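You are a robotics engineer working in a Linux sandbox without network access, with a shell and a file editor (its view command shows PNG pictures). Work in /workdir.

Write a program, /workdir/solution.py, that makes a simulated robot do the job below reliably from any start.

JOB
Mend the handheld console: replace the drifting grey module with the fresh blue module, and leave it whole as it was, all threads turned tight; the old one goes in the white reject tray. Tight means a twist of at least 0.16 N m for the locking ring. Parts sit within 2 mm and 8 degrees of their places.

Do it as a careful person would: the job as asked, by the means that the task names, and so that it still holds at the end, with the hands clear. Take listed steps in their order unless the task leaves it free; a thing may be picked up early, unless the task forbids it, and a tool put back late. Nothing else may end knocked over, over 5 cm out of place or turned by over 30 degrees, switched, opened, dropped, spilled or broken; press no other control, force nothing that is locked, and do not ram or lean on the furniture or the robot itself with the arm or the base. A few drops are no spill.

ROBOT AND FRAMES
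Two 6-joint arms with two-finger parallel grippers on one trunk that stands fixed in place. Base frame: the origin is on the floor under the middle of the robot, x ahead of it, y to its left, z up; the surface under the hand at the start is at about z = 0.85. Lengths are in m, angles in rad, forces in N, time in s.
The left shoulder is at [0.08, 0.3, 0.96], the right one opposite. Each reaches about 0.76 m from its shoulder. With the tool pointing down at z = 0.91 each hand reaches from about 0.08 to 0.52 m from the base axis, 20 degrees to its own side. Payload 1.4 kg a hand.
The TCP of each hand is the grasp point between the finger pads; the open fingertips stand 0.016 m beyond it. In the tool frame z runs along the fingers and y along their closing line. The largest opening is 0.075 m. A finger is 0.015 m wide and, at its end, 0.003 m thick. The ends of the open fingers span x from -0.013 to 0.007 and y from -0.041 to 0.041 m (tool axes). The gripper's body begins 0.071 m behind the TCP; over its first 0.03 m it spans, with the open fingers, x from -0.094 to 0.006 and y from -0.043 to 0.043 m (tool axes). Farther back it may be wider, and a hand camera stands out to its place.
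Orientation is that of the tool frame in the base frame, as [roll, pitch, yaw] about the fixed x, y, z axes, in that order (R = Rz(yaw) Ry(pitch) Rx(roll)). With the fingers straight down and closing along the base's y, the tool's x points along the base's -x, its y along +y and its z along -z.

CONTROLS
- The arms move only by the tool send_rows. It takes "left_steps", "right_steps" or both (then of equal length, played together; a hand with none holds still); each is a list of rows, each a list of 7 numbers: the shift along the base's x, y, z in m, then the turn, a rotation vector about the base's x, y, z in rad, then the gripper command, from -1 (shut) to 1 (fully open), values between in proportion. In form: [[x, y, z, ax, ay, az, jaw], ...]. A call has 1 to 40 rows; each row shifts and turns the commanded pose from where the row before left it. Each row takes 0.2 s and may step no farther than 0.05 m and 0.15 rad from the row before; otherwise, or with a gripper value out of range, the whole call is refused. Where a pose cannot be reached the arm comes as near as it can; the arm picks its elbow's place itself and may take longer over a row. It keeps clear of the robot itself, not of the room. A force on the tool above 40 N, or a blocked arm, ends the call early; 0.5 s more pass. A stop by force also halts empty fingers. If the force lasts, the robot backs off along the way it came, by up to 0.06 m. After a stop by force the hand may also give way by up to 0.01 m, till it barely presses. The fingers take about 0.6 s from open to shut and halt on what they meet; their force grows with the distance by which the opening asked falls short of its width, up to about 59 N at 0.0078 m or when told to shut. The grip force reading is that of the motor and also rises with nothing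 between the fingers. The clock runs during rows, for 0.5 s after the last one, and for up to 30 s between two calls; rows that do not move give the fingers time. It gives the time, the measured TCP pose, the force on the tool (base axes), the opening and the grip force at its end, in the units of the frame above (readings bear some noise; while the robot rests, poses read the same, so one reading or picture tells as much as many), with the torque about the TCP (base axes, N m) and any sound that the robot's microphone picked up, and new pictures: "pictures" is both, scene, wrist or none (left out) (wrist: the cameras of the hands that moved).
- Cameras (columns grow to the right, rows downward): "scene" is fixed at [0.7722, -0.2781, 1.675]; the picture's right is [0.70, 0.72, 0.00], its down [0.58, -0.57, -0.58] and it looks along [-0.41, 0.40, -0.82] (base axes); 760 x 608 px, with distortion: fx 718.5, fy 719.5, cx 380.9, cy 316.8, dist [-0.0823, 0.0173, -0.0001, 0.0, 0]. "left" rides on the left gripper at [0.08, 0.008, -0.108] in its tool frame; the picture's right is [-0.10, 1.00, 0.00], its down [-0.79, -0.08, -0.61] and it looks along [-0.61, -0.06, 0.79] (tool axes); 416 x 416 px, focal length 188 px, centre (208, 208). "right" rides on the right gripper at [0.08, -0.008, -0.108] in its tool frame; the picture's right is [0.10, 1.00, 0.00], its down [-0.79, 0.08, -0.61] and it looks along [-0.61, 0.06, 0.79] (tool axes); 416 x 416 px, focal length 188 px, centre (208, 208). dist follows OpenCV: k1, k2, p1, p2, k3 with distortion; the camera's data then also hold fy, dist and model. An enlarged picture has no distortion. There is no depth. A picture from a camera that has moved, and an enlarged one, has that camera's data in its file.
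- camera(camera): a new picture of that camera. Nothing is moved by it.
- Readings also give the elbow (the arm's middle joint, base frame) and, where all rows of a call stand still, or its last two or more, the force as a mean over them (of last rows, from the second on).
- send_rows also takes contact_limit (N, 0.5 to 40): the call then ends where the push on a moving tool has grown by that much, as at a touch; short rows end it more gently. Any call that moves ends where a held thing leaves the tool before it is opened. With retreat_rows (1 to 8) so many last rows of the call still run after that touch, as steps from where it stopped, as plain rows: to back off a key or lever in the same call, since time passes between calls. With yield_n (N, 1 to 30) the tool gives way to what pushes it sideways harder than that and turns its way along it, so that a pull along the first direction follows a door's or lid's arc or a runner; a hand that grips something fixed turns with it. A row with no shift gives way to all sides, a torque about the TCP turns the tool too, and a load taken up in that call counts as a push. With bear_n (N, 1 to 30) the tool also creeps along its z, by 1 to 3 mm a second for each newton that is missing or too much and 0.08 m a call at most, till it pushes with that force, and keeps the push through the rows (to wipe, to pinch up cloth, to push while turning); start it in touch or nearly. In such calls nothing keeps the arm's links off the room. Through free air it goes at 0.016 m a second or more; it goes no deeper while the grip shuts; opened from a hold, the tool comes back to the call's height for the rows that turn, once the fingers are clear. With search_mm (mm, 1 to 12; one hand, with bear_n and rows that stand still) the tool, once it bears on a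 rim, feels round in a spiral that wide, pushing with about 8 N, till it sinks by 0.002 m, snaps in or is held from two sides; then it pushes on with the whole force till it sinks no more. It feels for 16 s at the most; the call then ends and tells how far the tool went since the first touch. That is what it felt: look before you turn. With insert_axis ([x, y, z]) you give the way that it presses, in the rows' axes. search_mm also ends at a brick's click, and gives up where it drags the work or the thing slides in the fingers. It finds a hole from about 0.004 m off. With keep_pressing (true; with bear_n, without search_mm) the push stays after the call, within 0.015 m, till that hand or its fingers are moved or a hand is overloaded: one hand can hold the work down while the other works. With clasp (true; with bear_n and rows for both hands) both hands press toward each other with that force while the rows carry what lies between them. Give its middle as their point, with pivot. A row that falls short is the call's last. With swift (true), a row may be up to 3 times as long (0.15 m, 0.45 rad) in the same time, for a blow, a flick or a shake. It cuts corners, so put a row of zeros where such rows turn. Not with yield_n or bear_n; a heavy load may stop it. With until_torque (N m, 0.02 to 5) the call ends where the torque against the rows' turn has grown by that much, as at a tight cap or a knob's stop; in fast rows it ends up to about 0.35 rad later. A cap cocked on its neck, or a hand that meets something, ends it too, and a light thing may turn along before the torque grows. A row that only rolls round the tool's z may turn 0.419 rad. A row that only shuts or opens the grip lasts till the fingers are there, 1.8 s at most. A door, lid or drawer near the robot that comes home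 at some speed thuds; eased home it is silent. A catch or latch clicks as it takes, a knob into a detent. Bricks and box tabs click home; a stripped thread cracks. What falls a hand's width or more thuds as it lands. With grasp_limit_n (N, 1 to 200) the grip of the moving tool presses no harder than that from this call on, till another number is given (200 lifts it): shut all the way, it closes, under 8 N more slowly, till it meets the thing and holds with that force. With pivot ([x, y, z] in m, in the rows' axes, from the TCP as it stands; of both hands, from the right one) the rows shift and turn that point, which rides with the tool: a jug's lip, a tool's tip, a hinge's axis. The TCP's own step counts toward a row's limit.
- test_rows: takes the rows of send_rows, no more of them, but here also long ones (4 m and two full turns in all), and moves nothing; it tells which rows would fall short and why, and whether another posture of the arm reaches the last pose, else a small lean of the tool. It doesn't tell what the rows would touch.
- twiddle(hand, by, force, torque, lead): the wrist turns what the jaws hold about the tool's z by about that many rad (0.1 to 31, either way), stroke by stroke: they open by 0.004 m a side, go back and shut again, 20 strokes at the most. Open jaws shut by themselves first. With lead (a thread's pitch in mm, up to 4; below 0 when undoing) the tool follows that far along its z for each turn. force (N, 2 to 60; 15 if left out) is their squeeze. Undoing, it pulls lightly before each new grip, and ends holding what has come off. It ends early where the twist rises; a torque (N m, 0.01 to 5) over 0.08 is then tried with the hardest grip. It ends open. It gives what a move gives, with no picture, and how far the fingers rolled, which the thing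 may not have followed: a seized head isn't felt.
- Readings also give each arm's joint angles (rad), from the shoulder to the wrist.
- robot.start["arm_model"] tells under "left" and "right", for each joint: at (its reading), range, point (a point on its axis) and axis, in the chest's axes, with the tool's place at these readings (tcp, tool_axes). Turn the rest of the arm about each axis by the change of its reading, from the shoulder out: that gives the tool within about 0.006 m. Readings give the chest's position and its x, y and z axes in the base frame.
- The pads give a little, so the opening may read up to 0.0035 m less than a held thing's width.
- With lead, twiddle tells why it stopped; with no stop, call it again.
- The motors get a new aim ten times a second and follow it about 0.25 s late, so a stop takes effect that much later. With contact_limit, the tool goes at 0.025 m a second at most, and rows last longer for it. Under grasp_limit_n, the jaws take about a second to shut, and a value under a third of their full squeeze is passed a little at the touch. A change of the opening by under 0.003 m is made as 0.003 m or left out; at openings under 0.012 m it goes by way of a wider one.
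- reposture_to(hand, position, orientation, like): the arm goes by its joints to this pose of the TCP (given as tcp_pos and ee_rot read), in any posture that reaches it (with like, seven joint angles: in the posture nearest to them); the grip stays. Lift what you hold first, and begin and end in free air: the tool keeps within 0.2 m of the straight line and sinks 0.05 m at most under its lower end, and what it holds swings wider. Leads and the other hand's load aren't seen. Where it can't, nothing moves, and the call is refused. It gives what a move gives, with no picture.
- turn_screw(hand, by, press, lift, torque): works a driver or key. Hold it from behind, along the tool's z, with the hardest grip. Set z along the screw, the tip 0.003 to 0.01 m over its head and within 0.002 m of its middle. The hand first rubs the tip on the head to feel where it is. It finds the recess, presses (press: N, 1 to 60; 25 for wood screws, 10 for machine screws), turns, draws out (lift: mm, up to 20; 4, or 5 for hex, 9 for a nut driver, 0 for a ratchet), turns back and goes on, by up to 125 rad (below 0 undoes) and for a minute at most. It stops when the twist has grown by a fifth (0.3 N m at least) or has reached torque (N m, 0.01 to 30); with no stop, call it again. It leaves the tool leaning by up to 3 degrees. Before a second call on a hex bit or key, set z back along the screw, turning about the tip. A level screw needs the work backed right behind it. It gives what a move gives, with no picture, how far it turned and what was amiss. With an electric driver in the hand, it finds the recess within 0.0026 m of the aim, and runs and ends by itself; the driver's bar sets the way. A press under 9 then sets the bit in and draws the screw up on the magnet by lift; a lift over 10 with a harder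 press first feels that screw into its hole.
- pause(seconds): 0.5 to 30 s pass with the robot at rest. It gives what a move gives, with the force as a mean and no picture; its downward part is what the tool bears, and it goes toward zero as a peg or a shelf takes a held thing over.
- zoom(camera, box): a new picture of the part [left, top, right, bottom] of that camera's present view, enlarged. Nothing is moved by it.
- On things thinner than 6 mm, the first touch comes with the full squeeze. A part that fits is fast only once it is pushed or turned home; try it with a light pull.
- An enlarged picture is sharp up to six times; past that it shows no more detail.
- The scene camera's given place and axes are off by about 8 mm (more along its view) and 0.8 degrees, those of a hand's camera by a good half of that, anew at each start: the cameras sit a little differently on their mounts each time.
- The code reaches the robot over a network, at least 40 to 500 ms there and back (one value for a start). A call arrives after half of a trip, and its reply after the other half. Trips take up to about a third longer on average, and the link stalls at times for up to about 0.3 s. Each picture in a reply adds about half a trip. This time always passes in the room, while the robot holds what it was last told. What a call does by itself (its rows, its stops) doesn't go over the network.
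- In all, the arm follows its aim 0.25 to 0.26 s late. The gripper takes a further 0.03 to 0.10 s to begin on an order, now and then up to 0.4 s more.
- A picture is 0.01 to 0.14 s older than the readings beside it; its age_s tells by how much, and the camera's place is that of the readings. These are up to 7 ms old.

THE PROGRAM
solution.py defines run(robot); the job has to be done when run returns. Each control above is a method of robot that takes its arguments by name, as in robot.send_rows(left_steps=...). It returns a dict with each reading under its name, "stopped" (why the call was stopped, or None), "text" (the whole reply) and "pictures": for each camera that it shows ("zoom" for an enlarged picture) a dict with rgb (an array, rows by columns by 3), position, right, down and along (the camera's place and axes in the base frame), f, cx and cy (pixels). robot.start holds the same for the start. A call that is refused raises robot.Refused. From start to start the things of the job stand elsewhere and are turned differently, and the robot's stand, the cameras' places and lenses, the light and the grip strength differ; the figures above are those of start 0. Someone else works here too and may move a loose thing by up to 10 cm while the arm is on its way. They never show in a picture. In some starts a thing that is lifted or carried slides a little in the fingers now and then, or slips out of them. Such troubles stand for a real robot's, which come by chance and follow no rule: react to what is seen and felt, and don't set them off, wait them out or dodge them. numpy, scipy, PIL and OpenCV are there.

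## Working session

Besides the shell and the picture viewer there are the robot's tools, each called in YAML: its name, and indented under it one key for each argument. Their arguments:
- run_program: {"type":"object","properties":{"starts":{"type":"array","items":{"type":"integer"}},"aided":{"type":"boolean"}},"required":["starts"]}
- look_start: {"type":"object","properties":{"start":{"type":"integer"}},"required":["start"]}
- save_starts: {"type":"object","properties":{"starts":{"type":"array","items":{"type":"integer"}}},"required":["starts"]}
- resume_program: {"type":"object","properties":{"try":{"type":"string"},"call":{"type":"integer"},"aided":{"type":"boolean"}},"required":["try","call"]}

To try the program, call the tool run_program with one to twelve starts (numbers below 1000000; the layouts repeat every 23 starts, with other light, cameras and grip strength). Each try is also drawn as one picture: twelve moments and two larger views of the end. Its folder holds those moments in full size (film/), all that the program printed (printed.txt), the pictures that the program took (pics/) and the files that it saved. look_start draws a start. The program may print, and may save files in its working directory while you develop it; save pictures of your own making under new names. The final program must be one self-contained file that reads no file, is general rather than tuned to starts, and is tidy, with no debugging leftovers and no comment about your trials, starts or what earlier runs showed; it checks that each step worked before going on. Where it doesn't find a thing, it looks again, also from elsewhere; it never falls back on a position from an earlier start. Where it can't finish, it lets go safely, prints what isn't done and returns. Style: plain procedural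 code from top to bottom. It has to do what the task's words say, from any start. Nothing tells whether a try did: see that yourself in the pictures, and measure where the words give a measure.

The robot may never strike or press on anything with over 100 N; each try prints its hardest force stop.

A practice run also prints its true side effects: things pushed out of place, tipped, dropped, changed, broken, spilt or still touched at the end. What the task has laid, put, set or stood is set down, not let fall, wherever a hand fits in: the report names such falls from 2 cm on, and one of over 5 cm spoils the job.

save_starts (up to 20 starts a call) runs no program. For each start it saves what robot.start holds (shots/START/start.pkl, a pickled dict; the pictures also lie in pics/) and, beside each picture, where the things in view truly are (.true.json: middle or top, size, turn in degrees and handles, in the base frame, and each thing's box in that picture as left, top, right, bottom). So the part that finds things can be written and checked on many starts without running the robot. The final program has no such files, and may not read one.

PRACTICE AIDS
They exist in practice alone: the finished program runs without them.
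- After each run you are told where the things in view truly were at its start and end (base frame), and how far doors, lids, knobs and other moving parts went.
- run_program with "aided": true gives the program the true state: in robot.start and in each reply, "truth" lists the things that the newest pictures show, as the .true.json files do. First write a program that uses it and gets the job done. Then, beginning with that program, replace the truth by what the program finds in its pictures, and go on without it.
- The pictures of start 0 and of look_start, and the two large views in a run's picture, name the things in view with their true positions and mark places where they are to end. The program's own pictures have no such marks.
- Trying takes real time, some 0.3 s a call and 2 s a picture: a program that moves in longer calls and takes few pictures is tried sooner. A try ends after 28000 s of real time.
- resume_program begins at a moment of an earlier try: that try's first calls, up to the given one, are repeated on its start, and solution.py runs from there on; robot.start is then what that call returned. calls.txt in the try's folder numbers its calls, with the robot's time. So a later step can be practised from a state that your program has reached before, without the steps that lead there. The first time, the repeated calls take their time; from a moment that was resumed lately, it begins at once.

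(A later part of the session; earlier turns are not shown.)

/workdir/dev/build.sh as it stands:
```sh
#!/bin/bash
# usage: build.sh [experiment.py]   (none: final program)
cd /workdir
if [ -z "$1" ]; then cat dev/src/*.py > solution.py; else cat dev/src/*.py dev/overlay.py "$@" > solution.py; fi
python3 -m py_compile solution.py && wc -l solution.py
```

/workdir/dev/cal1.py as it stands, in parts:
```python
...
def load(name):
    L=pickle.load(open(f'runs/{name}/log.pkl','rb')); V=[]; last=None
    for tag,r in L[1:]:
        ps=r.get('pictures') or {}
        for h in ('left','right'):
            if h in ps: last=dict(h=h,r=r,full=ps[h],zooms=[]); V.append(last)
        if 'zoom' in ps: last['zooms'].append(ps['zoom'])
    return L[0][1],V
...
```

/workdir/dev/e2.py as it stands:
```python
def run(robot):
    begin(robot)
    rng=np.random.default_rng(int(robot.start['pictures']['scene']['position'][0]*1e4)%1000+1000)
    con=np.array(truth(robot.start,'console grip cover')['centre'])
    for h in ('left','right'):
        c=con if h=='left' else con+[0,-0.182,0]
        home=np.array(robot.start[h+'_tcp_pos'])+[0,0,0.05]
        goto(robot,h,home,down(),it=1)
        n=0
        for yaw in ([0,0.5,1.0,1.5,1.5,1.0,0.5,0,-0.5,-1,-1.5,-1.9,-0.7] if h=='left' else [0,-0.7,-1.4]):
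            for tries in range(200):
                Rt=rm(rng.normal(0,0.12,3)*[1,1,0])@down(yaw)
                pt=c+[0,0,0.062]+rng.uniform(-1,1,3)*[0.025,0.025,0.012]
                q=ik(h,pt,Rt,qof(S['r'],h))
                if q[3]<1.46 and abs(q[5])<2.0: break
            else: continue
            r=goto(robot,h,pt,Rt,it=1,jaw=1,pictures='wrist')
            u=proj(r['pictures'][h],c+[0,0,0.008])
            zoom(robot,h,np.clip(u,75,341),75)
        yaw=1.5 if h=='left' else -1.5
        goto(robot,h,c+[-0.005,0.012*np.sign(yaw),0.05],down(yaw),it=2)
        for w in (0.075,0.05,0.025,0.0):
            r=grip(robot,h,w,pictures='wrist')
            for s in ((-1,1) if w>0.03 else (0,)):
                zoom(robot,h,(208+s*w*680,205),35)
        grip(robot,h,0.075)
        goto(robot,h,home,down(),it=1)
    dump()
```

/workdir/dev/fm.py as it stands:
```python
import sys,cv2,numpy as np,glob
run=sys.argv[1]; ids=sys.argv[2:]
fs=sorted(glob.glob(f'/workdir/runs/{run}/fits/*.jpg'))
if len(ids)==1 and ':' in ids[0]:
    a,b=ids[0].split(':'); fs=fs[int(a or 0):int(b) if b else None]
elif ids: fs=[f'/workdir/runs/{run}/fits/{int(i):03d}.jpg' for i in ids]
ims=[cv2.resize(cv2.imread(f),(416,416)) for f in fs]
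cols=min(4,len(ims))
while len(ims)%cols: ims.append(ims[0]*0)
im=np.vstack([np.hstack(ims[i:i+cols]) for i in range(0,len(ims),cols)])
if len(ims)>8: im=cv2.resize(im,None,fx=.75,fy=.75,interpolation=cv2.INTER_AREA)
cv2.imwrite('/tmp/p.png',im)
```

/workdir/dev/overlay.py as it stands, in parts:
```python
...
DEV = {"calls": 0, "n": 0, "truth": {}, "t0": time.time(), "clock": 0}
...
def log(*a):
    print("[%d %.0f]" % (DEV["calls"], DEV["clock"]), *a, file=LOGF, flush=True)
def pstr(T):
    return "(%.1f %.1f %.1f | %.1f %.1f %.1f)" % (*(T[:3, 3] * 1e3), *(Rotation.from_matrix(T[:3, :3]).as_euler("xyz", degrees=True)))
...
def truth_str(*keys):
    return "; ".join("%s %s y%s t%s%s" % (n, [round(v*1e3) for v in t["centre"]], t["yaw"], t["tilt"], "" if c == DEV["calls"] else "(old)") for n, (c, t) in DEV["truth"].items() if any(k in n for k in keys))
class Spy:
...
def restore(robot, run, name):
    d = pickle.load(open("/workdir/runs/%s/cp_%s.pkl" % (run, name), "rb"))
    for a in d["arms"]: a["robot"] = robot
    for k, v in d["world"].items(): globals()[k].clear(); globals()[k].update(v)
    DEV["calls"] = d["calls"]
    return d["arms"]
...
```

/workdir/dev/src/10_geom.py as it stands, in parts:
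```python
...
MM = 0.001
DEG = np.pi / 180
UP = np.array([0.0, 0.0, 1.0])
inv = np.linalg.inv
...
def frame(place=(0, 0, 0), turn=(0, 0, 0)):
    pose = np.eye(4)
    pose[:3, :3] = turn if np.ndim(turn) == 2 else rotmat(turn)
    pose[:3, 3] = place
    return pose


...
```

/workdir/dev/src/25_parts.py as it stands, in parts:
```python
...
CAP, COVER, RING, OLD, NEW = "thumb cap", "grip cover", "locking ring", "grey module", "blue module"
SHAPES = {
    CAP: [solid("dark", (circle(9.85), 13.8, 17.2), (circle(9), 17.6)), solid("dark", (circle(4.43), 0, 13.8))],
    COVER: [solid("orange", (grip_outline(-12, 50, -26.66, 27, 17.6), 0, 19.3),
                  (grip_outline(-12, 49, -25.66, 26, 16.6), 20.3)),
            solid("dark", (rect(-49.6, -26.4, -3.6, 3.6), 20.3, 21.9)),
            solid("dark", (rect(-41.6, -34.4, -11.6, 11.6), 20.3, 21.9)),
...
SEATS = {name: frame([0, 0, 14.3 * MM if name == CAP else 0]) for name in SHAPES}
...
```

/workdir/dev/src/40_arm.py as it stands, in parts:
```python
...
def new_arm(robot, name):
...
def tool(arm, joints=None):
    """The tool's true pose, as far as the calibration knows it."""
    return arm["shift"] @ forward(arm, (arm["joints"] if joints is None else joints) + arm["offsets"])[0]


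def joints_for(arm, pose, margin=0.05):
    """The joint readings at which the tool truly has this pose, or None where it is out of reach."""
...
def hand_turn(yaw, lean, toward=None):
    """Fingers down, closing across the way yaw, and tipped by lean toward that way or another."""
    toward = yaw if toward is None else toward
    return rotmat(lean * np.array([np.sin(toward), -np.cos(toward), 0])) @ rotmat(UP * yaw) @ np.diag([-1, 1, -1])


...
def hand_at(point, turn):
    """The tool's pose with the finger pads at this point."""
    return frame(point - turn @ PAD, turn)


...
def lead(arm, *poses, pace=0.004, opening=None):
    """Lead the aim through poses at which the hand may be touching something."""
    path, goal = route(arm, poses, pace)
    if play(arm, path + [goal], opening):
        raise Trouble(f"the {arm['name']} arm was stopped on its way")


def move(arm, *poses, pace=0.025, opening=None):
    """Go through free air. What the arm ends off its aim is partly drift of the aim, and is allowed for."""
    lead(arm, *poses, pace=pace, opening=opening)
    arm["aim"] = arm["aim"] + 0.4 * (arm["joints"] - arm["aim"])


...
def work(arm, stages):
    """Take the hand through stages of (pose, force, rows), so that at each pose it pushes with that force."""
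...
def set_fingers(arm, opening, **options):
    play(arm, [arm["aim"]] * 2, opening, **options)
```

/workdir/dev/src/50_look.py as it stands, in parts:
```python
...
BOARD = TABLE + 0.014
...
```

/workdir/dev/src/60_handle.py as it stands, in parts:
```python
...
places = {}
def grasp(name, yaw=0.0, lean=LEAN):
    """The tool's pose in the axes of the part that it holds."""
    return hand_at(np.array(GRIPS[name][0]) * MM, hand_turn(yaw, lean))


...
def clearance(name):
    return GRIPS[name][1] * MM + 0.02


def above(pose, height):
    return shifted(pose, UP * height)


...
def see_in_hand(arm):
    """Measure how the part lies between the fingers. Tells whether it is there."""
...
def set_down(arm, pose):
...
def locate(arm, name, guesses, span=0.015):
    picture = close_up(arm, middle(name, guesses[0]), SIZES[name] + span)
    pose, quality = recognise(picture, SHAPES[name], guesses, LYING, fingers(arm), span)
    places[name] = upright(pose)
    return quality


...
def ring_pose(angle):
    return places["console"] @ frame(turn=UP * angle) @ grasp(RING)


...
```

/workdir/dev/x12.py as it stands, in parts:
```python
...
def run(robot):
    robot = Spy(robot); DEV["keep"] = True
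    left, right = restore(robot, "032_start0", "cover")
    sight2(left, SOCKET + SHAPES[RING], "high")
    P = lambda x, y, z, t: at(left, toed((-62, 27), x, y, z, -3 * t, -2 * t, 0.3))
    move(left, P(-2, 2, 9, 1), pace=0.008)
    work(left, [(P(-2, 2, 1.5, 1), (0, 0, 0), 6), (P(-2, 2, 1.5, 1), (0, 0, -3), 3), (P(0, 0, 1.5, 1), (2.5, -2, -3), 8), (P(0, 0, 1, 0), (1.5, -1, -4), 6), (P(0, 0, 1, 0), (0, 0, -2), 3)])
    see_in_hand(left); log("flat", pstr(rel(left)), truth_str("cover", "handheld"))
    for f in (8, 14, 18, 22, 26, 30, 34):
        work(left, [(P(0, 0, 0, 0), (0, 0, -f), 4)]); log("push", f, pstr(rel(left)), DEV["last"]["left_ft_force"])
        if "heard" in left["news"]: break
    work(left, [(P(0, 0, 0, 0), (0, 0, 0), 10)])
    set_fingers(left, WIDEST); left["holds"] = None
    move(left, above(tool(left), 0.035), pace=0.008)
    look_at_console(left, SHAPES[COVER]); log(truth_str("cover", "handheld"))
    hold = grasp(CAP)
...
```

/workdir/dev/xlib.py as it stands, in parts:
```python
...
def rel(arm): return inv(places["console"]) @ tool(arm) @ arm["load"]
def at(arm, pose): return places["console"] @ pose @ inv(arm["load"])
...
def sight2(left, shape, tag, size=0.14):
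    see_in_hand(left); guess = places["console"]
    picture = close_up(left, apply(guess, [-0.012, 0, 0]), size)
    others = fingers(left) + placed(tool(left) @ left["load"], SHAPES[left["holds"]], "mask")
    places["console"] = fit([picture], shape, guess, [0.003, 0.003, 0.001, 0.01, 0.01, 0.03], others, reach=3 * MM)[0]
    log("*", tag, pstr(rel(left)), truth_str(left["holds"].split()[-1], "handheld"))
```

```bash
cd /workdir; cat runs/034_start0/log.txt | cut -c1-200 | grep -v "move l" | grep -v "fit#" | sed 's/console grip //; s/handheld //; s/console thumb //'; python3 dev/fm.py 034_start0 5:13
```

```text
[294 0] * high (0.9 2.3 26.0 | -0.7 -0.8 0.1) cover [421, 116, 901] y-90.0 t1; console [420, 23, 873] y-90.0 t0
[297 493] flat (-1.0 0.3 0.1 | -0.0 0.1 0.3) cover [419, 114, 875] y-90.0 t0; console [420, 23, 873] y-89.0 t0
[298 495] push 8 (-1.5 0.5 -0.9 | 0.1 0.3 0.1) [3.8, -1.5, 8.6]
[299 497] push 14 (-1.9 0.7 -2.3 | 0.2 0.4 0.2) [-0.4, -0.9, 12.4]
[300 499] push 18 (-1.8 1.3 -3.1 | 0.3 0.5 0.3) [-0.5, 0.8, 15.3]
[301 500]    >> None heard: snap
[301 500] push 22 (-3.0 2.4 -4.7 | 0.5 0.6 0.3) [-2.4, 0.9, 20.0]
[305 506]   rec#4 gripcover q=0.99 (425.5 115.0 863.4 | 0.1 0.1 0.4) d(-0.9 0.4 -0.8 | 0.0 0.2 0.2)
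[305 506] cover [419, 114, 874] y-90.0 t0; console [420, 23, 873] y-89.0 t0
[307 509]   rec#5 thumbcap q=0.84 (319.5 214.0 849.9 | 0.3 -0.4 -0.9) d(-0.5 1.3 -0.1 | 0.3 -0.4 -0.8)
[309 513]    >> stopped in row 2 (left hand): the held thing left the tool; the commanded pose is now the measured one stopped in row 2 (left hand): the held thing left the tool; the commanded pose is
[309 513] w 0.0143 5.8
[312 518] CHECKPOINT cap 312
[315 519] * hover 0 0 (0.8 -0.6 27.8 | 0.1 -1.3 0.3) cap [433, 113, 900] y-88.0 t0; console [420, 23, 873] y-89.0 t0
[316 519]   rec#9 STICK q=0.38 (424.2 115.4 863.2 | 0.1 0.2 0.2) d(-1.0 0.4 0.0 | -0.0 0.0 0.0)
[317 523] down (-0.1 -0.4 17.2 | 0.3 0.1 -0.0)
[319 525] end (0.1 -0.2 16.1 | -0.0 -0.6 -0.1) cover [419, 114, 874] y-90.0 t0; cap [431, 114, 889] y-88.0 t1
[323 528] * hover 1 0 (-0.3 -0.7 30.1 | -0.1 -0.3 0.1) cap [431, 113, 902] y-88.0 t2; console [420, 23, 873] y-89.0 t0
[324 528]   rec#13 STICK q=0.58 (425.8 115.2 863.0 | 0.2 0.3 0.3) d(0.5 -0.1 0.0 | 0.0 -0.0 0.0)
[325 532] down (-0.5 0.5 21.3 | 0.3 0.2 -0.1)
[326 535] orbit 1.5 (-1.0 0.3 16.8 | 0.3 1.0 -0.0)
[328 537] end (-0.9 0.5 16.2 | -0.1 0.2 0.0) cover [419, 114, 874] y-90.0 t0; cap [431, 114, 889] y-88.0 t2
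[332 540] * hover 0 1 (1.6 -0.8 28.8 | -0.1 0.1 0.2) cap [433, 113, 901] y-88.0 t2; console [420, 23, 873] y-89.0 t0
[333 540]   rec#17 STICK q=0.54 (425.8 115.2 863.1 | 0.2 0.2 0.2) d(0.6 0.1 -0.0 | -0.0 -0.0 -0.0)
[334 544] down (-1.4 0.7 17.1 | 0.0 0.3 -0.1)
[336 546] end (-1.1 0.6 16.4 | 0.2 0.2 0.1) cover [419, 114, 874] y-90.0 t0; cap [431, 114, 889] y-89.0 t2
[340 549] * hover -1 0 (0.8 -0.6 28.0 | -0.1 0.0 0.1) cap [433, 113, 900] y-89.0 t2; console [420, 23, 873] y-89.0 t0
[341 549]   rec#21 STICK q=0.46 (424.5 116.2 863.2 | 0.3 0.2 0.2) d(-1.0 0.4 0.0 | -0.0 0.0 0.0)
[342 553] down (-0.6 -1.0 16.5 | 0.0 -0.0 -0.1)
[344 554] end (-0.3 -0.5 15.9 | -0.1 -0.4 0.1) cover [419, 114, 874] y-90.0 t0; cap [431, 114, 889] y-89.0 t2
[348 558] * hover 0 -1 (-0.8 0.4 26.8 | 0.1 0.2 -0.1) cap [431, 114, 899] y-89.0 t2; console [420, 23, 873] y-89.0 t0
[349 558]   rec#25 STICK q=0.00 (424.1 115.3 863.5 | 0.2 0.2 0.2) d(-1.1 0.3 0.0 | 0.0 0.0 0.0)
[350 562] down (-0.0 -0.1 16.3 | 0.1 0.1 -0.0)
[352 563] end (-0.4 -0.7 15.9 | 0.3 -0.2 -0.2) cover [419, 114, 874] y-90.0 t0; cap [431, 114, 889] y-89.0 t2
[356 566] * hover 1.2 1.2 (-0.7 -0.1 27.1 | 0.1 -0.0 -0.0) cap [431, 114, 899] y-89.0 t2; console [420, 23, 873] y-89.0 t0
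[357 566]   rec#29 STICK q=0.00 (424.1 115.9 863.2 | 0.3 0.2 0.3) d(-1.1 0.6 0.0 | 0.0 0.0 0.0)
[358 570] down (0.7 0.4 20.7 | -0.2 -0.0 -0.0)
[359 574] orbit 1.5 (0.5 0.7 16.7 | 0.1 0.8 0.1)
[361 576] end (0.5 -0.1 16.1 | -0.2 0.3 0.1) cover [419, 114, 874] y-90.0 t0; cap [431, 114, 889] y-89.0 t2
[365 579] * hover -1.5 0 (-0.9 0.8 26.7 | -0.1 0.1 0.0) cap [431, 115, 899] y-89.0 t2; console [420, 23, 873] y-89.0 t0
[366 579]   rec#33 STICK q=0.00 (423.8 115.3 863.0 | 0.4 0.2 0.3) d(-1.1 0.1 0.0 | 0.0 0.0 0.0)
[367 583] down (-1.3 -0.0 22.4 | 0.1 -0.1 0.1)
[368 586] orbit 1.5 (0.3 0.0 16.6 | 0.2 0.3 0.1)
[370 588] end (-0.1 -0.6 16.4 | -0.2 -0.5 0.1) cover [419, 114, 874] y-90.0 t0; cap [430, 114, 889] y-89.0 t1
[374 591] * hover 0 0 (-1.9 -0.4 29.0 | 0.0 0.2 -0.0) cap [429, 114, 901] y-89.0 t2; console [420, 23, 873] y-89.0 t0
[375 591]   rec#37 STICK q=0.00 (424.0 116.1 863.0 | 0.3 0.3 0.5) d(-1.2 0.1 0.0 | 0.0 0.0 0.0)
[376 595] down (0.6 -1.1 20.9 | 0.0 -0.1 -0.2)
[377 598] orbit 1.5 (0.5 -0.0 17.1 | 0.3 0.4 0.0)
[379 600] end (-0.5 -0.6 16.0 | 0.0 0.1 -0.0) cover [418, 114, 874] y-89.0 t0; cap [431, 114, 889] y-89.0 t2
[380 602] push 6 (-0.5 -0.4 15.0 | 0.0 0.1 -0.1) [-5.3, 3.5, 5.3]
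[381 604]    >> None heard: snap
[381 604] push 10 (-0.5 0.0 13.6 | 0.1 0.0 0.1) [0.2, 0.3, 10.1]
[383 606] end (-0.7 -0.5 16.0 | 0.0 -0.9 -0.3) cover [418, 114, 874] y-89.0 t0; cap [430, 114, 887] y-89.0 t0
```

View /tmp/p.png

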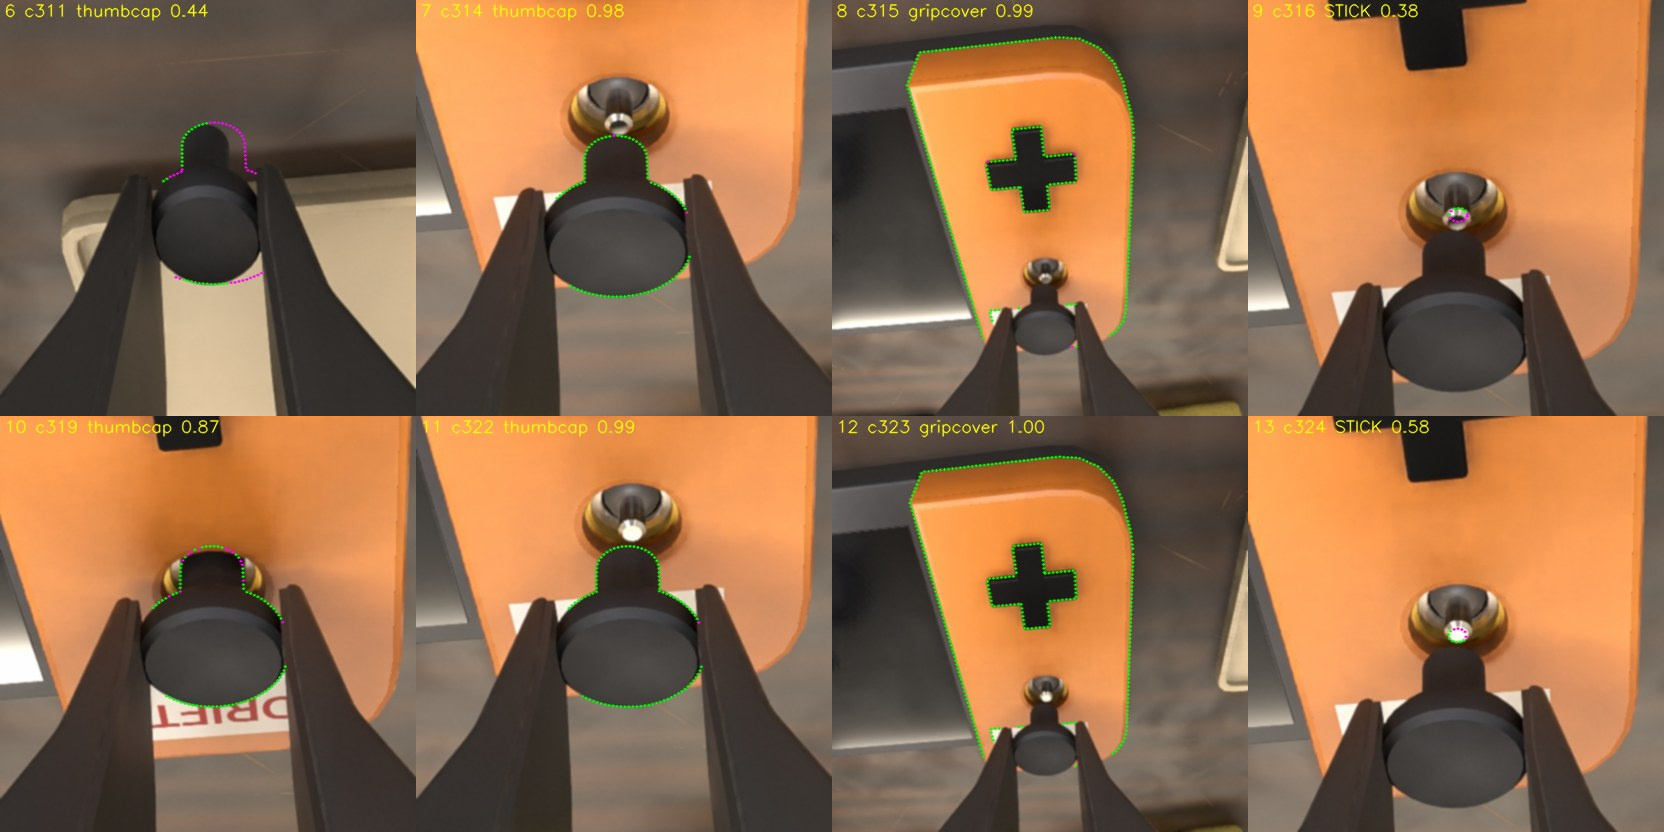

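```bash
cd /workdir; cat > dev/x13.py <<'EOF'
def run(robot):
    robot = Spy(robot); DEV["keep"] = False
    left, right = restore(robot, "034_start0", "cap")
    spot = places[CAP]
    def w(tag): log(tag, left["width"], DEV["last"]["left_finger_force"])
    for variant in ("limit7", "steps", "limit15", "limit4", "ramp"):
        see_in_hand(left); set_down(left, spot)
        hold = grasp(CAP)
        locate(left, CAP, [places[CAP]])
        move(left, places[CAP] @ hold, pace=0.008, opening=clearance(CAP))
        if variant.startswith("limit"):
            set_fingers(left, 0, grasp_limit_n=int(variant[5:])); w(variant)
            set_fingers(left, 0, grasp_limit_n=25); w(variant)
        elif variant == "steps":
            for o in (0.024, 0.0205, 0.017, 0.0135): set_fingers(left, o, grasp_limit_n=200); w(variant)
        else:
            set_fingers(left, 0.022, grasp_limit_n=200); w(variant)
            set_fingers(left, 0); w(variant)
        left["holds"], left["load"] = CAP, inv(hold)
        set_fingers(left, left["opening"]); w("wait")
        move(left, above(tool(left), 0.025), pace=0.008); w("lifted")
        set_fingers(left, left["opening"]); w("wait")
    see_in_hand(left)
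    print("done", time.time() - DEV["t0"])
EOF
dev/build.sh dev/xlib.py dev/x13.py
```

```text
1006 solution.py
```

resume_program:
  try: "034_start0"
  call: 312
  aided: true

```text
start 0: the program ran to its end; ended at 603 s after 63 calls; force stops 0; side effects: handheld is still touched; handheld thumb is still touched; picture: runs/035_start0/film.png
truly, at the start (base frame, m): fresh blue module middle [0.521, 0.292, 0.861], turned 77.0 degrees; console grip cover middle [0.42, 0.111, 0.874], turned -90.0 degrees; console thumb cap middle [0.432, 0.111, 0.887], turned -90.0 degrees; white reject tray top [0.41, -0.185, 0.854], turned -90.0 degrees; spares tray middle [0.41, 0.225, 0.853], turned -90.0 degrees; white reject tray middle [0.41, -0.185, 0.853], turned -90.0 degrees; rubber stamp middle [0.615, 0.335, 0.889], turned -90.0 degrees; board brush middle [0.595, -0.2, 0.867], turned -10.0 degrees; repair ticket middle [0.587, 0.45, 0.85], turned -90.0 degrees; sponge middle [0.6, 0.17, 0.866]; handheld console middle [0.42, 0.02, 0.873], turned -90.0 degrees; ink pad middle [0.7, 0.445, 0.858], turned -90.0 degrees; flux-stained main board middle [0.613, -0.05, 0.854], turned -90.0 degrees; scrap tray middle [0.72, 0.25, 0.867], turned -90.0 degrees; worn joystick module middle [0.723, 0.272, 0.863], turned -90.0 degrees; new joystick module middle [0.696, 0.16, 0.863], turned -90.0 degrees
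truly, at the end (base frame, m): fresh blue module middle [0.431, 0.113, 0.875], turned -89.0 degrees; locking ring middle [0.431, 0.114, 0.872], turned -119.0 degrees; console grip cover middle [0.419, 0.114, 0.875], turned -90.0 degrees; console thumb cap middle [0.327, 0.21, 0.886], turned -102.0 degrees; drifting grey module middle [0.332, 0.009, 0.861], turned -89.0 degrees; white reject tray top [0.41, -0.185, 0.854], turned -90.0 degrees; handheld console middle [0.42, 0.023, 0.873], turned -89.0 degrees; spares tray middle [0.41, 0.225, 0.853], turned -90.0 degrees; white reject tray middle [0.41, -0.185, 0.853], turned -90.0 degrees; flux-stained main board middle [0.613, -0.05, 0.854], turned -90.0 degrees; board tray middle [0.655, -0.05, 0.856], turned -90.0 degrees; sponge middle [0.6, 0.17, 0.866]; board brush middle [0.595, -0.2, 0.867], turned -10.0 degrees; unsoldered main board middle [0.701, -0.05, 0.854], turned -90.0 degrees; new joystick module middle [0.696, 0.084, 0.863], turned -90.0 degrees; new joystick module middle [0.696, 0.122, 0.863], turned -90.0 degrees
done 198.68885111808777
```

```bash
cd /workdir; cat runs/035_start0/log.txt | cut -c1-150 | grep -v "move l"
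```

```text
[313 0]   fit#1 thumbcap q=0.99 (426.3 114.6 902.8 | 0.2 -1.5 0.5) d(0.7 -1.1 -0.6 | 0.4 -1.5 0.0)
[318 526]   rec#2 thumbcap q=0.79 (318.0 214.2 849.4 | 0.3 -0.4 -0.3) d(-0.3 0.6 -0.5 | 0.3 -0.4 0.4)
[320 532] limit7 0.0136 8.0
[321 532] limit7 0.0105 21.5
[322 534] wait 0.0105 20.8
[323 535] lifted 0.0105 20.7
[324 536] wait 0.0105 21.6
[325 536]   fit#3 thumbcap q=0.45 (317.7 215.8 874.1 | 0.3 -0.5 -0.3) d(0.0 1.1 0.9 | 0.3 -0.3 -0.1)
[330 543]   rec#4 thumbcap q=0.87 (318.9 212.2 849.8 | 0.4 -0.6 -0.7) d(-0.4 -2.3 -0.1 | 0.3 -0.6 0.4)
[332 547] steps 0.0236 0.0
[333 548] steps 0.0205 0.2
[334 549] steps 0.017 2.5
[335 550] steps 0.0139 7.1
[336 551] wait 0.0139 6.3
[337 553] lifted 0.0139 5.9
[338 554] wait 0.0139 6.4
[339 554]   fit#5 thumbcap q=0.48 (319.3 212.7 876.3 | -1.0 -0.8 -0.9) d(-0.1 0.5 0.9 | -0.7 -0.6 -0.0)
[344 561]   rec#6 thumbcap q=0.82 (318.5 213.8 849.8 | 0.3 -0.5 0.1) d(0.5 -1.2 -0.1 | 0.3 -0.5 0.9)
[346 566] limit15 0.0127 9.4
[347 567] limit15 0.0102 25.1
[348 568] wait 0.0102 24.9
[349 570] lifted 0.0102 25.8
[350 571] wait 0.0102 25.5
[351 571]   fit#7 thumbcap q=0.39 (318.9 216.5 876.2 | 0.9 -0.3 0.3) d(0.9 1.8 1.4 | 0.6 -0.4 -0.0)
[356 578]   rec#8 thumbcap q=0.89 (319.4 212.5 849.8 | 0.3 -0.5 -0.6) d(1.1 -2.3 -0.1 | 0.3 -0.5 0.3)
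[358 582] limit4 0.0139 5.7
[359 583] limit4 0.0105 22.7
[360 584] wait 0.0105 23.3
[361 586] lifted 0.0105 22.6
[362 587] wait 0.0105 23.1
[363 587]   fit#9 thumbcap q=0.42 (319.7 213.9 875.1 | -0.1 0.3 -0.5) d(1.4 1.1 1.6 | -0.0 0.3 -0.0)
[368 594]   rec#10 thumbcap q=0.88 (318.3 212.4 849.9 | 0.3 -0.5 -0.9) d(0.6 -1.3 -0.0 | 0.3 -0.6 -0.1)
[370 597] ramp 0.0217 0.0
[371 598] ramp 0.0087 59.4
[372 600] wait 0.0087 59.5
[373 601] lifted 0.0087 59.2
[374 602] wait 0.0087 59.0
[375 602]   fit#11 thumbcap q=0.38 (318.6 213.8 876.0 | 0.4 -0.0 -1.0) d(0.5 1.5 0.9 | 0.1 -0.2 0.0)
```

```bash
cd /workdir; cat > dev/x14.py <<'EOF'
def run(robot):
    robot = Spy(robot); DEV["keep"] = False
    left, right = restore(robot, "034_start0", "cap")
    set_fingers(left, 0, grasp_limit_n=15)
    for yaw in (-15, -50):
        P = lambda z, x=0, y=0: at(left, frame(np.array([x - 0.5, y, z]) * MM, UP * yaw * DEG))
        for attempt in range(3):
            move(left, P(28), pace=0.008); sight2(left, SHAPES[COVER], "hover")
            work(left, [(P(23), (0, 0, 0), 4), (P(18), (0, 0, 0), 4), (P(18), (0, 0, -1), 2)]); log("down", pstr(rel(left)))
            for r in (1.5, 2.2, 3):
                if rel(left)[2, 3] < 0.019: break
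                work(left, [(P(18, r * np.cos(a), r * np.sin(a)), (0, 0, -1), 1) for a in np.arange(13) * np.pi / 6]); log("orbit", r, pstr(rel(left)))
            if rel(left)[2, 3] < 0.019: break
        work(left, [(P(14.3), (0, 0, -15), 10)]); log("push", pstr(rel(left)), DEV["last"]["left_ft_force"], left["width"])
        work(left, [(P(14.3), (0, 0, 0), 10)])
        set_fingers(left, 0.04); see_in_hand(left); log("end", pstr(rel(left)), truth_str("cap", "cover"))
        if yaw == -50: break
        set_fingers(left, 0); lead(left, P(45)); log("off", pstr(rel(left)), left["width"])
    print("done", time.time() - DEV["t0"])
EOF
dev/build.sh dev/xlib.py dev/x14.py
```

```text
1001 solution.py
```

resume_program:
  try: "034_start0"
  call: 312
  aided: true

```text
start 0: the program ran to its end; ended at 569 s after 27 calls; force stops 0; side effects: handheld is still touched; picture: runs/036_start0/film.png
truly, at the start (base frame, m): fresh blue module middle [0.521, 0.292, 0.861], turned 77.0 degrees; console grip cover middle [0.42, 0.111, 0.874], turned -90.0 degrees; console thumb cap middle [0.432, 0.111, 0.887], turned -90.0 degrees; white reject tray top [0.41, -0.185, 0.854], turned -90.0 degrees; spares tray middle [0.41, 0.225, 0.853], turned -90.0 degrees; white reject tray middle [0.41, -0.185, 0.853], turned -90.0 degrees; rubber stamp middle [0.615, 0.335, 0.889], turned -90.0 degrees; board brush middle [0.595, -0.2, 0.867], turned -10.0 degrees; repair ticket middle [0.587, 0.45, 0.85], turned -90.0 degrees; sponge middle [0.6, 0.17, 0.866]; handheld console middle [0.42, 0.02, 0.873], turned -90.0 degrees; ink pad middle [0.7, 0.445, 0.858], turned -90.0 degrees; flux-stained main board middle [0.613, -0.05, 0.854], turned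 -90.0 degrees; scrap tray middle [0.72, 0.25, 0.867], turned -90.0 degrees; worn joystick module middle [0.723, 0.272, 0.863], turned -90.0 degrees; new joystick module middle [0.696, 0.16, 0.863], turned -90.0 degrees
truly, at the end (base frame, m): fresh blue module middle [0.431, 0.113, 0.875], turned -89.0 degrees; locking ring middle [0.431, 0.114, 0.872], turned -119.0 degrees; console grip cover middle [0.419, 0.114, 0.875], turned -89.0 degrees; console thumb cap middle [0.431, 0.114, 0.887], turned -104.0 degrees; drifting grey module middle [0.332, 0.009, 0.861], turned -89.0 degrees; white reject tray top [0.41, -0.185, 0.854], turned -90.0 degrees; handheld console middle [0.42, 0.023, 0.873], turned -89.0 degrees; spares tray middle [0.41, 0.225, 0.853], turned -90.0 degrees; white reject tray middle [0.41, -0.185, 0.853], turned -90.0 degrees; sponge middle [0.6, 0.17, 0.866]; flux-stained main board middle [0.613, -0.05, 0.854], turned -90.0 degrees; board tray middle [0.655, -0.05, 0.856], turned -90.0 degrees; board brush middle [0.595, -0.2, 0.867], turned -10.0 degrees; new joystick module middle [0.696, 0.122, 0.863], turned -90.0 degrees; new joystick module middle [0.696, 0.084, 0.863], turned -90.0 degrees; new joystick module middle [0.696, 0.16, 0.863], turned -90.0 degrees
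done 75.65326380729675
```

```bash
cd /workdir; cat runs/036_start0/log.txt | cut -c1-180 | grep -v "move l"
```

```text
[315 521]   fit#1 thumbcap q=0.98 (425.1 114.0 892.2 | 0.3 -1.4 -14.5) d(-0.0 -1.1 -0.4 | 0.1 -1.3 0.0)
[316 521]   fit#2 gripcover q=1.00 (425.4 114.5 864.5 | 0.2 0.3 0.2) d(-0.1 -0.5 1.1 | 0.2 0.3 -0.1)
[316 521] * hover (-0.4 -0.4 27.7 | 0.2 -1.7 -14.7) console thumb cap [431, 113, 901] y-104.0 t0; handheld console [420, 23, 873] y-89.0 t0
[317 525] down (1.1 -1.6 20.9 | -0.1 -0.5 -15.1)
[318 528] orbit 1.5 (1.4 -1.3 20.7 | -0.1 -0.3 -14.9)
[319 532] orbit 2.2 (1.4 -1.3 20.8 | -0.1 0.0 -14.9)
[320 535] orbit 3 (1.1 -1.2 20.9 | -0.1 -0.1 -14.9)
[322 536]   fit#3 thumbcap q=0.99 (425.1 113.4 890.2 | 0.1 0.5 -14.7) d(0.1 -0.0 -0.1 | -0.0 -0.0 0.1)
[323 536]   fit#4 gripcover q=0.99 (425.4 114.6 864.9 | 0.3 0.1 0.2) d(-0.0 0.0 0.4 | 0.1 -0.2 -0.0)
[323 536] * hover (-0.4 -1.1 25.4 | -0.1 0.3 -14.9) console thumb cap [432, 112, 899] y-104.0 t2; handheld console [420, 23, 873] y-89.0 t0
[324 540] down (-1.3 -0.1 19.4 | -0.0 0.0 -15.2)
[325 543] orbit 1.5 (-0.8 0.6 16.7 | 0.2 0.4 -15.0)
[326 546]    >> None heard: snap
[326 546] push (-2.0 1.1 11.1 | 0.1 0.1 -15.0) [-1.5, 0.6, 11.5] 0.0189
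[329 550]   fit#5 thumbcap q=0.80 (424.6 115.5 878.9 | -0.0 -1.1 -14.7) d(-0.6 0.3 0.8 | -0.8 -1.5 -0.1)
[329 550] end (-0.8 1.0 14.1 | -0.2 -1.3 -14.9) console grip cover [419, 114, 875] y-90.0 t0; console thumb cap [431, 114, 887] y-104.0 t0
[331 556] off (-2.5 0.9 16.7 | 0.6 2.4 -15.0) 0.0189
[333 559]   fit#6 thumbcap q=0.74 (422.3 115.5 880.7 | 0.1 0.9 -48.6) d(1.1 -1.1 0.1 | -0.4 -1.2 -0.1)
[334 559]   fit#7 gripcover q=0.93 (424.1 113.6 865.4 | 0.3 -0.1 0.1) d(-1.2 -1.0 0.5 | 0.0 -0.2 -0.1)
[334 559] * hover (-1.8 2.0 15.3 | -0.1 0.7 -48.7) console thumb cap [431, 114, 887] y-104.0 t0; handheld console [420, 23, 873] y-89.0 t0
[335 562] down (-1.8 2.3 15.1 | -0.1 0.8 -49.6)
[336 565] push (-2.3 2.6 12.1 | 0.1 0.3 -50.2) [-3.1, 2.7, 10.8] 0.0189
[339 569]   fit#8 thumbcap q=0.85 (423.2 114.5 879.3 | 0.2 -0.7 -50.2) d(-1.3 0.3 -1.1 | -1.0 -0.6 -0.0)
[339 569] end (-0.9 1.0 14.0 | -0.0 -0.8 -50.3) console grip cover [419, 114, 875] y-89.0 t0; console thumb cap [431, 114, 887] y-104.0 t0
```

```bash
cd /workdir; cat dev/lab.py; cat > /tmp/reach.py <<'EOF'
import pickle,sys
exec("".join(open(f"/workdir/dev/src/{f}").read() for f in ["10_geom.py","20_solids.py","25_parts.py","30_fit.py","40_arm.py","50_look.py","60_handle.py","65_fetch.py"]))
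import glob
class R: pass
r=R(); r.start=pickle.load(open(sorted(glob.glob('/workdir/shots/*/start.pkl'))[0],'rb'))
L,Rt=new_arm(r,'left'),new_arm(r,'right')
print(L['range'])
for arm,name in ((L,'L'),(Rt,'R')):
    print(name,'min lean for hand yaw 0 at pad z .865 and .925; rows y, cols x', np.arange(0.28,0.64,0.03).round(2))
    for y in np.arange(0.5,-0.36,-0.05):
        row=[]
        for x in np.arange(0.28,0.64,0.03):
            ok=[l for l in (0,8,14,20,26,32,40) if all(joints_for(arm,hand_at(np.array([x,y,z]),hand_turn(0,l*DEG)),0.045) is not None for z in (0.865,0.925))]
            row.append('%2d'%ok[0] if ok else ' .')
        print('%5.2f'%y,' '.join(row))
for cx,cy in [(.42,.02),(.47,.02),(.42,.07),(.47,.12),(.42,.12),(.42,-.03),(.47,.07),(.47,-.03)]:
    places['console']=frame([cx+.012,cy+.091,BOARD])
    print(cx,cy,[a for a in range(-110,90,10) if all(joints_for(L,above(ring_pose(a*DEG),h),0.045) is not None for h in (0,0.02))][::1][0::100],[a for a in range(-110,90,10) if all(joints_for(L,above(ring_pose(a*DEG),h),0.045) is not None for h in (0,0.02))][-1:], [joints_for(L,above(places['console']@SEATS[CAP]@grasp(CAP),h),0.045) is not None for h in (0,0.04,0.06,0.08)])
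EOF
python3 /tmp/reach.py
```

```text
import pickle,glob,sys
for f in ('10_geom','20_solids','30_fit'): exec(open(f'/workdir/dev/src/{f}.py').read())
HUES=('orange','gold','green','blue','white')
np.set_printoptions(precision=4,suppress=True,linewidth=190)
def prep(p,pose=None):
    u,_,vt=np.linalg.svd(np.c_[p['right'],p['down'],p['along']])
    return dict(rgb=p['rgb'],smooth=cv2.GaussianBlur(p['rgb'].astype(np.float32),(0,0),0.7),pose=frame(p['position'],u@vt) if pose is None else pose,f=p['f'],centre=np.array([p['cx'],p['cy']]))
def loadlog(name): return pickle.load(open(f'/workdir/runs/{name}/log.pkl','rb'))
def zooms(name):
    out=[]; last=None
    for tag,r in loadlog(name):
        if 'left_tcp_pos' in r: last=r
        if 'zoom' in (r.get('pictures') or {}) and tag!='start': p=prep(r['pictures']['zoom']); p['r']=last; p['of']=r.get('of'); out.append(p)
    return out
def draw(pic,T,shape,others=(),scale=1,reach=3,im=None):
    if im is None: im=cv2.resize(pic['rgb'][:,:,::-1],None,fx=scale,fy=scale,interpolation=cv2.INTER_CUBIC)
    e=find_edges(pic,T,shape,others,reach)
    if len(e)==0: return im
    m=project(pic,apply(T,edge_points(shape,e)))
    for a,row in zip(m,e):
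        ok=row[8]>0.3 and abs((row[4:6]-a)@row[6:8])<1.5
        cv2.circle(im,tuple(np.round(a*scale*16-8).astype(int).tolist()),14,(0,255,0) if ok else (255,0,255),-1,cv2.LINE_AA,4)
    return im
def tile(ims,cols=4,path='/tmp/p.png'):
    h=max(i.shape[0] for i in ims); w=max(i.shape[1] for i in ims)
    ims=[np.pad(i,((0,h-i.shape[0]),(0,w-i.shape[1]),(0,0))) for i in ims]
    while len(ims)%cols: ims.append(np.zeros_like(ims[0]))
    cv2.imwrite(path,np.vstack([np.hstack(ims[i:i+cols]) for i in range(0,len(ims),cols)]))
def bundle(views,make,par,free,rounds=(5,3,2,2),sig=[.01]*3+[.05,.05,.2],damp=0.5):
    par=dict(par)
    for rc in rounds:
        E=[]; mk=lambda v,p:make(p,v) if make.__code__.co_argcount==2 else make(p)
        for v in views:
            v.setdefault('T0',v['T']); m=mk(v,par)
            v['T'],v['q'],_=fit(v['pics'],m,v['T'],v.get('sig',sig),v.get('others',()),reach=0.7*MM,prior=v['T0'])
            E.append([(p,find_edges(p,v['T'],m,v.get('others',()),rc)) for p in v['pics']])
        def resv(vi,T,m):
            return np.concatenate([((e[:,4:6]-project(p,apply(T,edge_points(m,e))))*e[:,6:8]).sum(1)*e[:,8] for p,e in E[vi]])
        for it in range(3):
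            A=np.eye(len(free))*damp; b=np.zeros(len(free)); keep=[]; allr=[]; cache=None
            for vi,v in enumerate(views):
                if cache is None or make.__code__.co_argcount==2: cache=mk(v,par),[mk(v,{**par,k:par[k]+1e-3}) for k in free]
                m,ms=cache
                r=resv(vi,v['T'],m); w=1/(1+(r/(rc/2))**2)**2; allr.append(r[r!=0])
                Jp=np.array([(resv(vi,nudge(v['T'],np.eye(6)[i]*1e-6),m)-r)/1e-6 for i in range(6)]).T
                Js=np.array([(resv(vi,v['T'],mm)-r)/1e-3 for mm in ms]).T
                Pr=np.diag(4/np.array(v.get('sig',sig))**2)
                App=(Jp*w[:,None]).T@Jp+Pr; Aps=(Jp*w[:,None]).T@Js; bp=Jp.T@(w*r)-Pr@gap(v['T'],v['T0'])
                A+=(Js*w[:,None]).T@Js-Aps.T@np.linalg.solve(App,Aps); b+=Js.T@(w*r)-Aps.T@np.linalg.solve(App,bp)
                keep.append((App,Aps,bp))
            ds=-np.linalg.solve(A,b)
            for k,d in zip(free,ds): par[k]+=d
            for v,(App,Aps,bp) in zip(views,keep): v['T']=nudge(v['T'],-np.linalg.solve(App,bp+Aps@ds))
        r=np.concatenate(allr); print('rc',rc,'median|r|',np.median(np.abs(r)).round(3),'q',np.percentile([v['q'] for v in views],[0,25,50,100]).round(2))
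    sd=np.sqrt(np.diag(np.linalg.inv(A)))
    print(' '.join('%s=%.2f(%.2f)'%(k,par[k],s) for k,s in zip(free,sd)))
    return par
[[-2.58309 -1.53589  0.03491 -1.53589  0.03491 -2.05949]
 [ 3.01942  2.05949  3.05433  1.53589  3.10669  2.05949]]
L min lean for hand yaw 0 at pad z .865 and .925; rows y, cols x [0.28 0.31 0.34 0.37 0.4  0.43 0.46 0.49 0.52 0.55 0.58 0.61]
 0.50  0  0  0  0  0  0  8  8 14 20 26 32
 0.45  0  0  0  0  0  0  8  8 14 20 26 32
 0.40  0  0  0  0  0  0  0  8  8 14 20 26
 0.35  0  0  0  0  0  0  0  8  8 14 20 26
 0.30  0  0  0  0  0  0  0  8  8 14 20 26
 0.25  0  0  0  0  0  0  0  8  8 14 20 26
 0.20  0  0  0  0  0  0  0  8  8 14 20 26
 0.15  0  0  0  0  0  0  8  8 14 20 26 32
 0.10  0  0  0  0  0  0  8  8 14 20 26 32
 0.05  0  0  0  0  0  8  8 14 20 26 32 40
 0.00  0  0  0  0  8 14 14 20 26 32 40  .
-0.05  0  0  8  8 14 20 26 32 40 40  .  .
-0.10  8  8 14 20 26 32 40 40  .  .  .  .
-0.15 20 26 32 40 40  .  .  .  .  .  .  .
-0.20  .  .  .  .  .  .  .  .  .  .  .  .
-0.25  .  .  .  .  .  .  .  .  .  .  .  .
-0.30  .  .  .  .  .  .  .  .  .  .  .  .
-0.35  .  .  .  .  .  .  .  .  .  .  .  .
R min lean for hand yaw 0 at pad z .865 and .925; rows y, cols x [0.28 0.31 0.34 0.37 0.4  0.43 0.46 0.49 0.52 0.55 0.58 0.61]
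 0.50  .  .  .  .  .  .  .  .  .  .  .  .
 0.45  .  .  .  .  .  .  .  .  .  .  .  .
 0.40  .  .  .  .  .  .  .  .  .  .  .  .
 0.35  .  .  .  .  .  .  .  .  .  .  .  .
 0.30  .  .  .  .  .  .  .  .  .  .  .  .
 0.25  .  .  .  .  .  .  .  .  .  .  .  .
 0.20  .  .  .  .  .  .  .  .  .  .  .  .
 0.15 20 26 32 40 40  .  .  .  .  .  .  .
 0.10  8  8 14 20 26 32 40 40  .  .  .  .
 0.05  0  0  8  8 14 20 26 32 40 40  .  .
 0.00  0  0  0  0  8 14 14 20 26 32 40  .
-0.05  0  0  0  0  0  8  8 14 20 26 32 40
-0.10  0  0  0  0  0  0  8  8 14 20 26 32
-0.15  0  0  0  0  0  0  8  8 14 20 26 32
-0.20  0  0  0  0  0  0  0  8  8 14 20 26
-0.25  0  0  0  0  0  0  0  8  8 14 20 26
-0.30  0  0  0  0  0  0  0  8  8 14 20 26
-0.35  0  0  0  0  0  0  0  8  8 14 20 26
0.42 0.02 [-110] [80] [True, True, True, True]
0.47 0.02 [-110] [80] [True, True, True, True]
0.42 0.07 [-110] [80] [True, True, True, True]
0.47 0.12 [-110] [80] [True, True, True, True]
0.42 0.12 [-110] [80] [True, True, True, True]
0.42 -0.03 [-110] [80] [True, True, True, True]
0.47 0.07 [-110] [80] [True, True, True, True]
0.47 -0.03 [-110] [60] [True, True, True, False]
```

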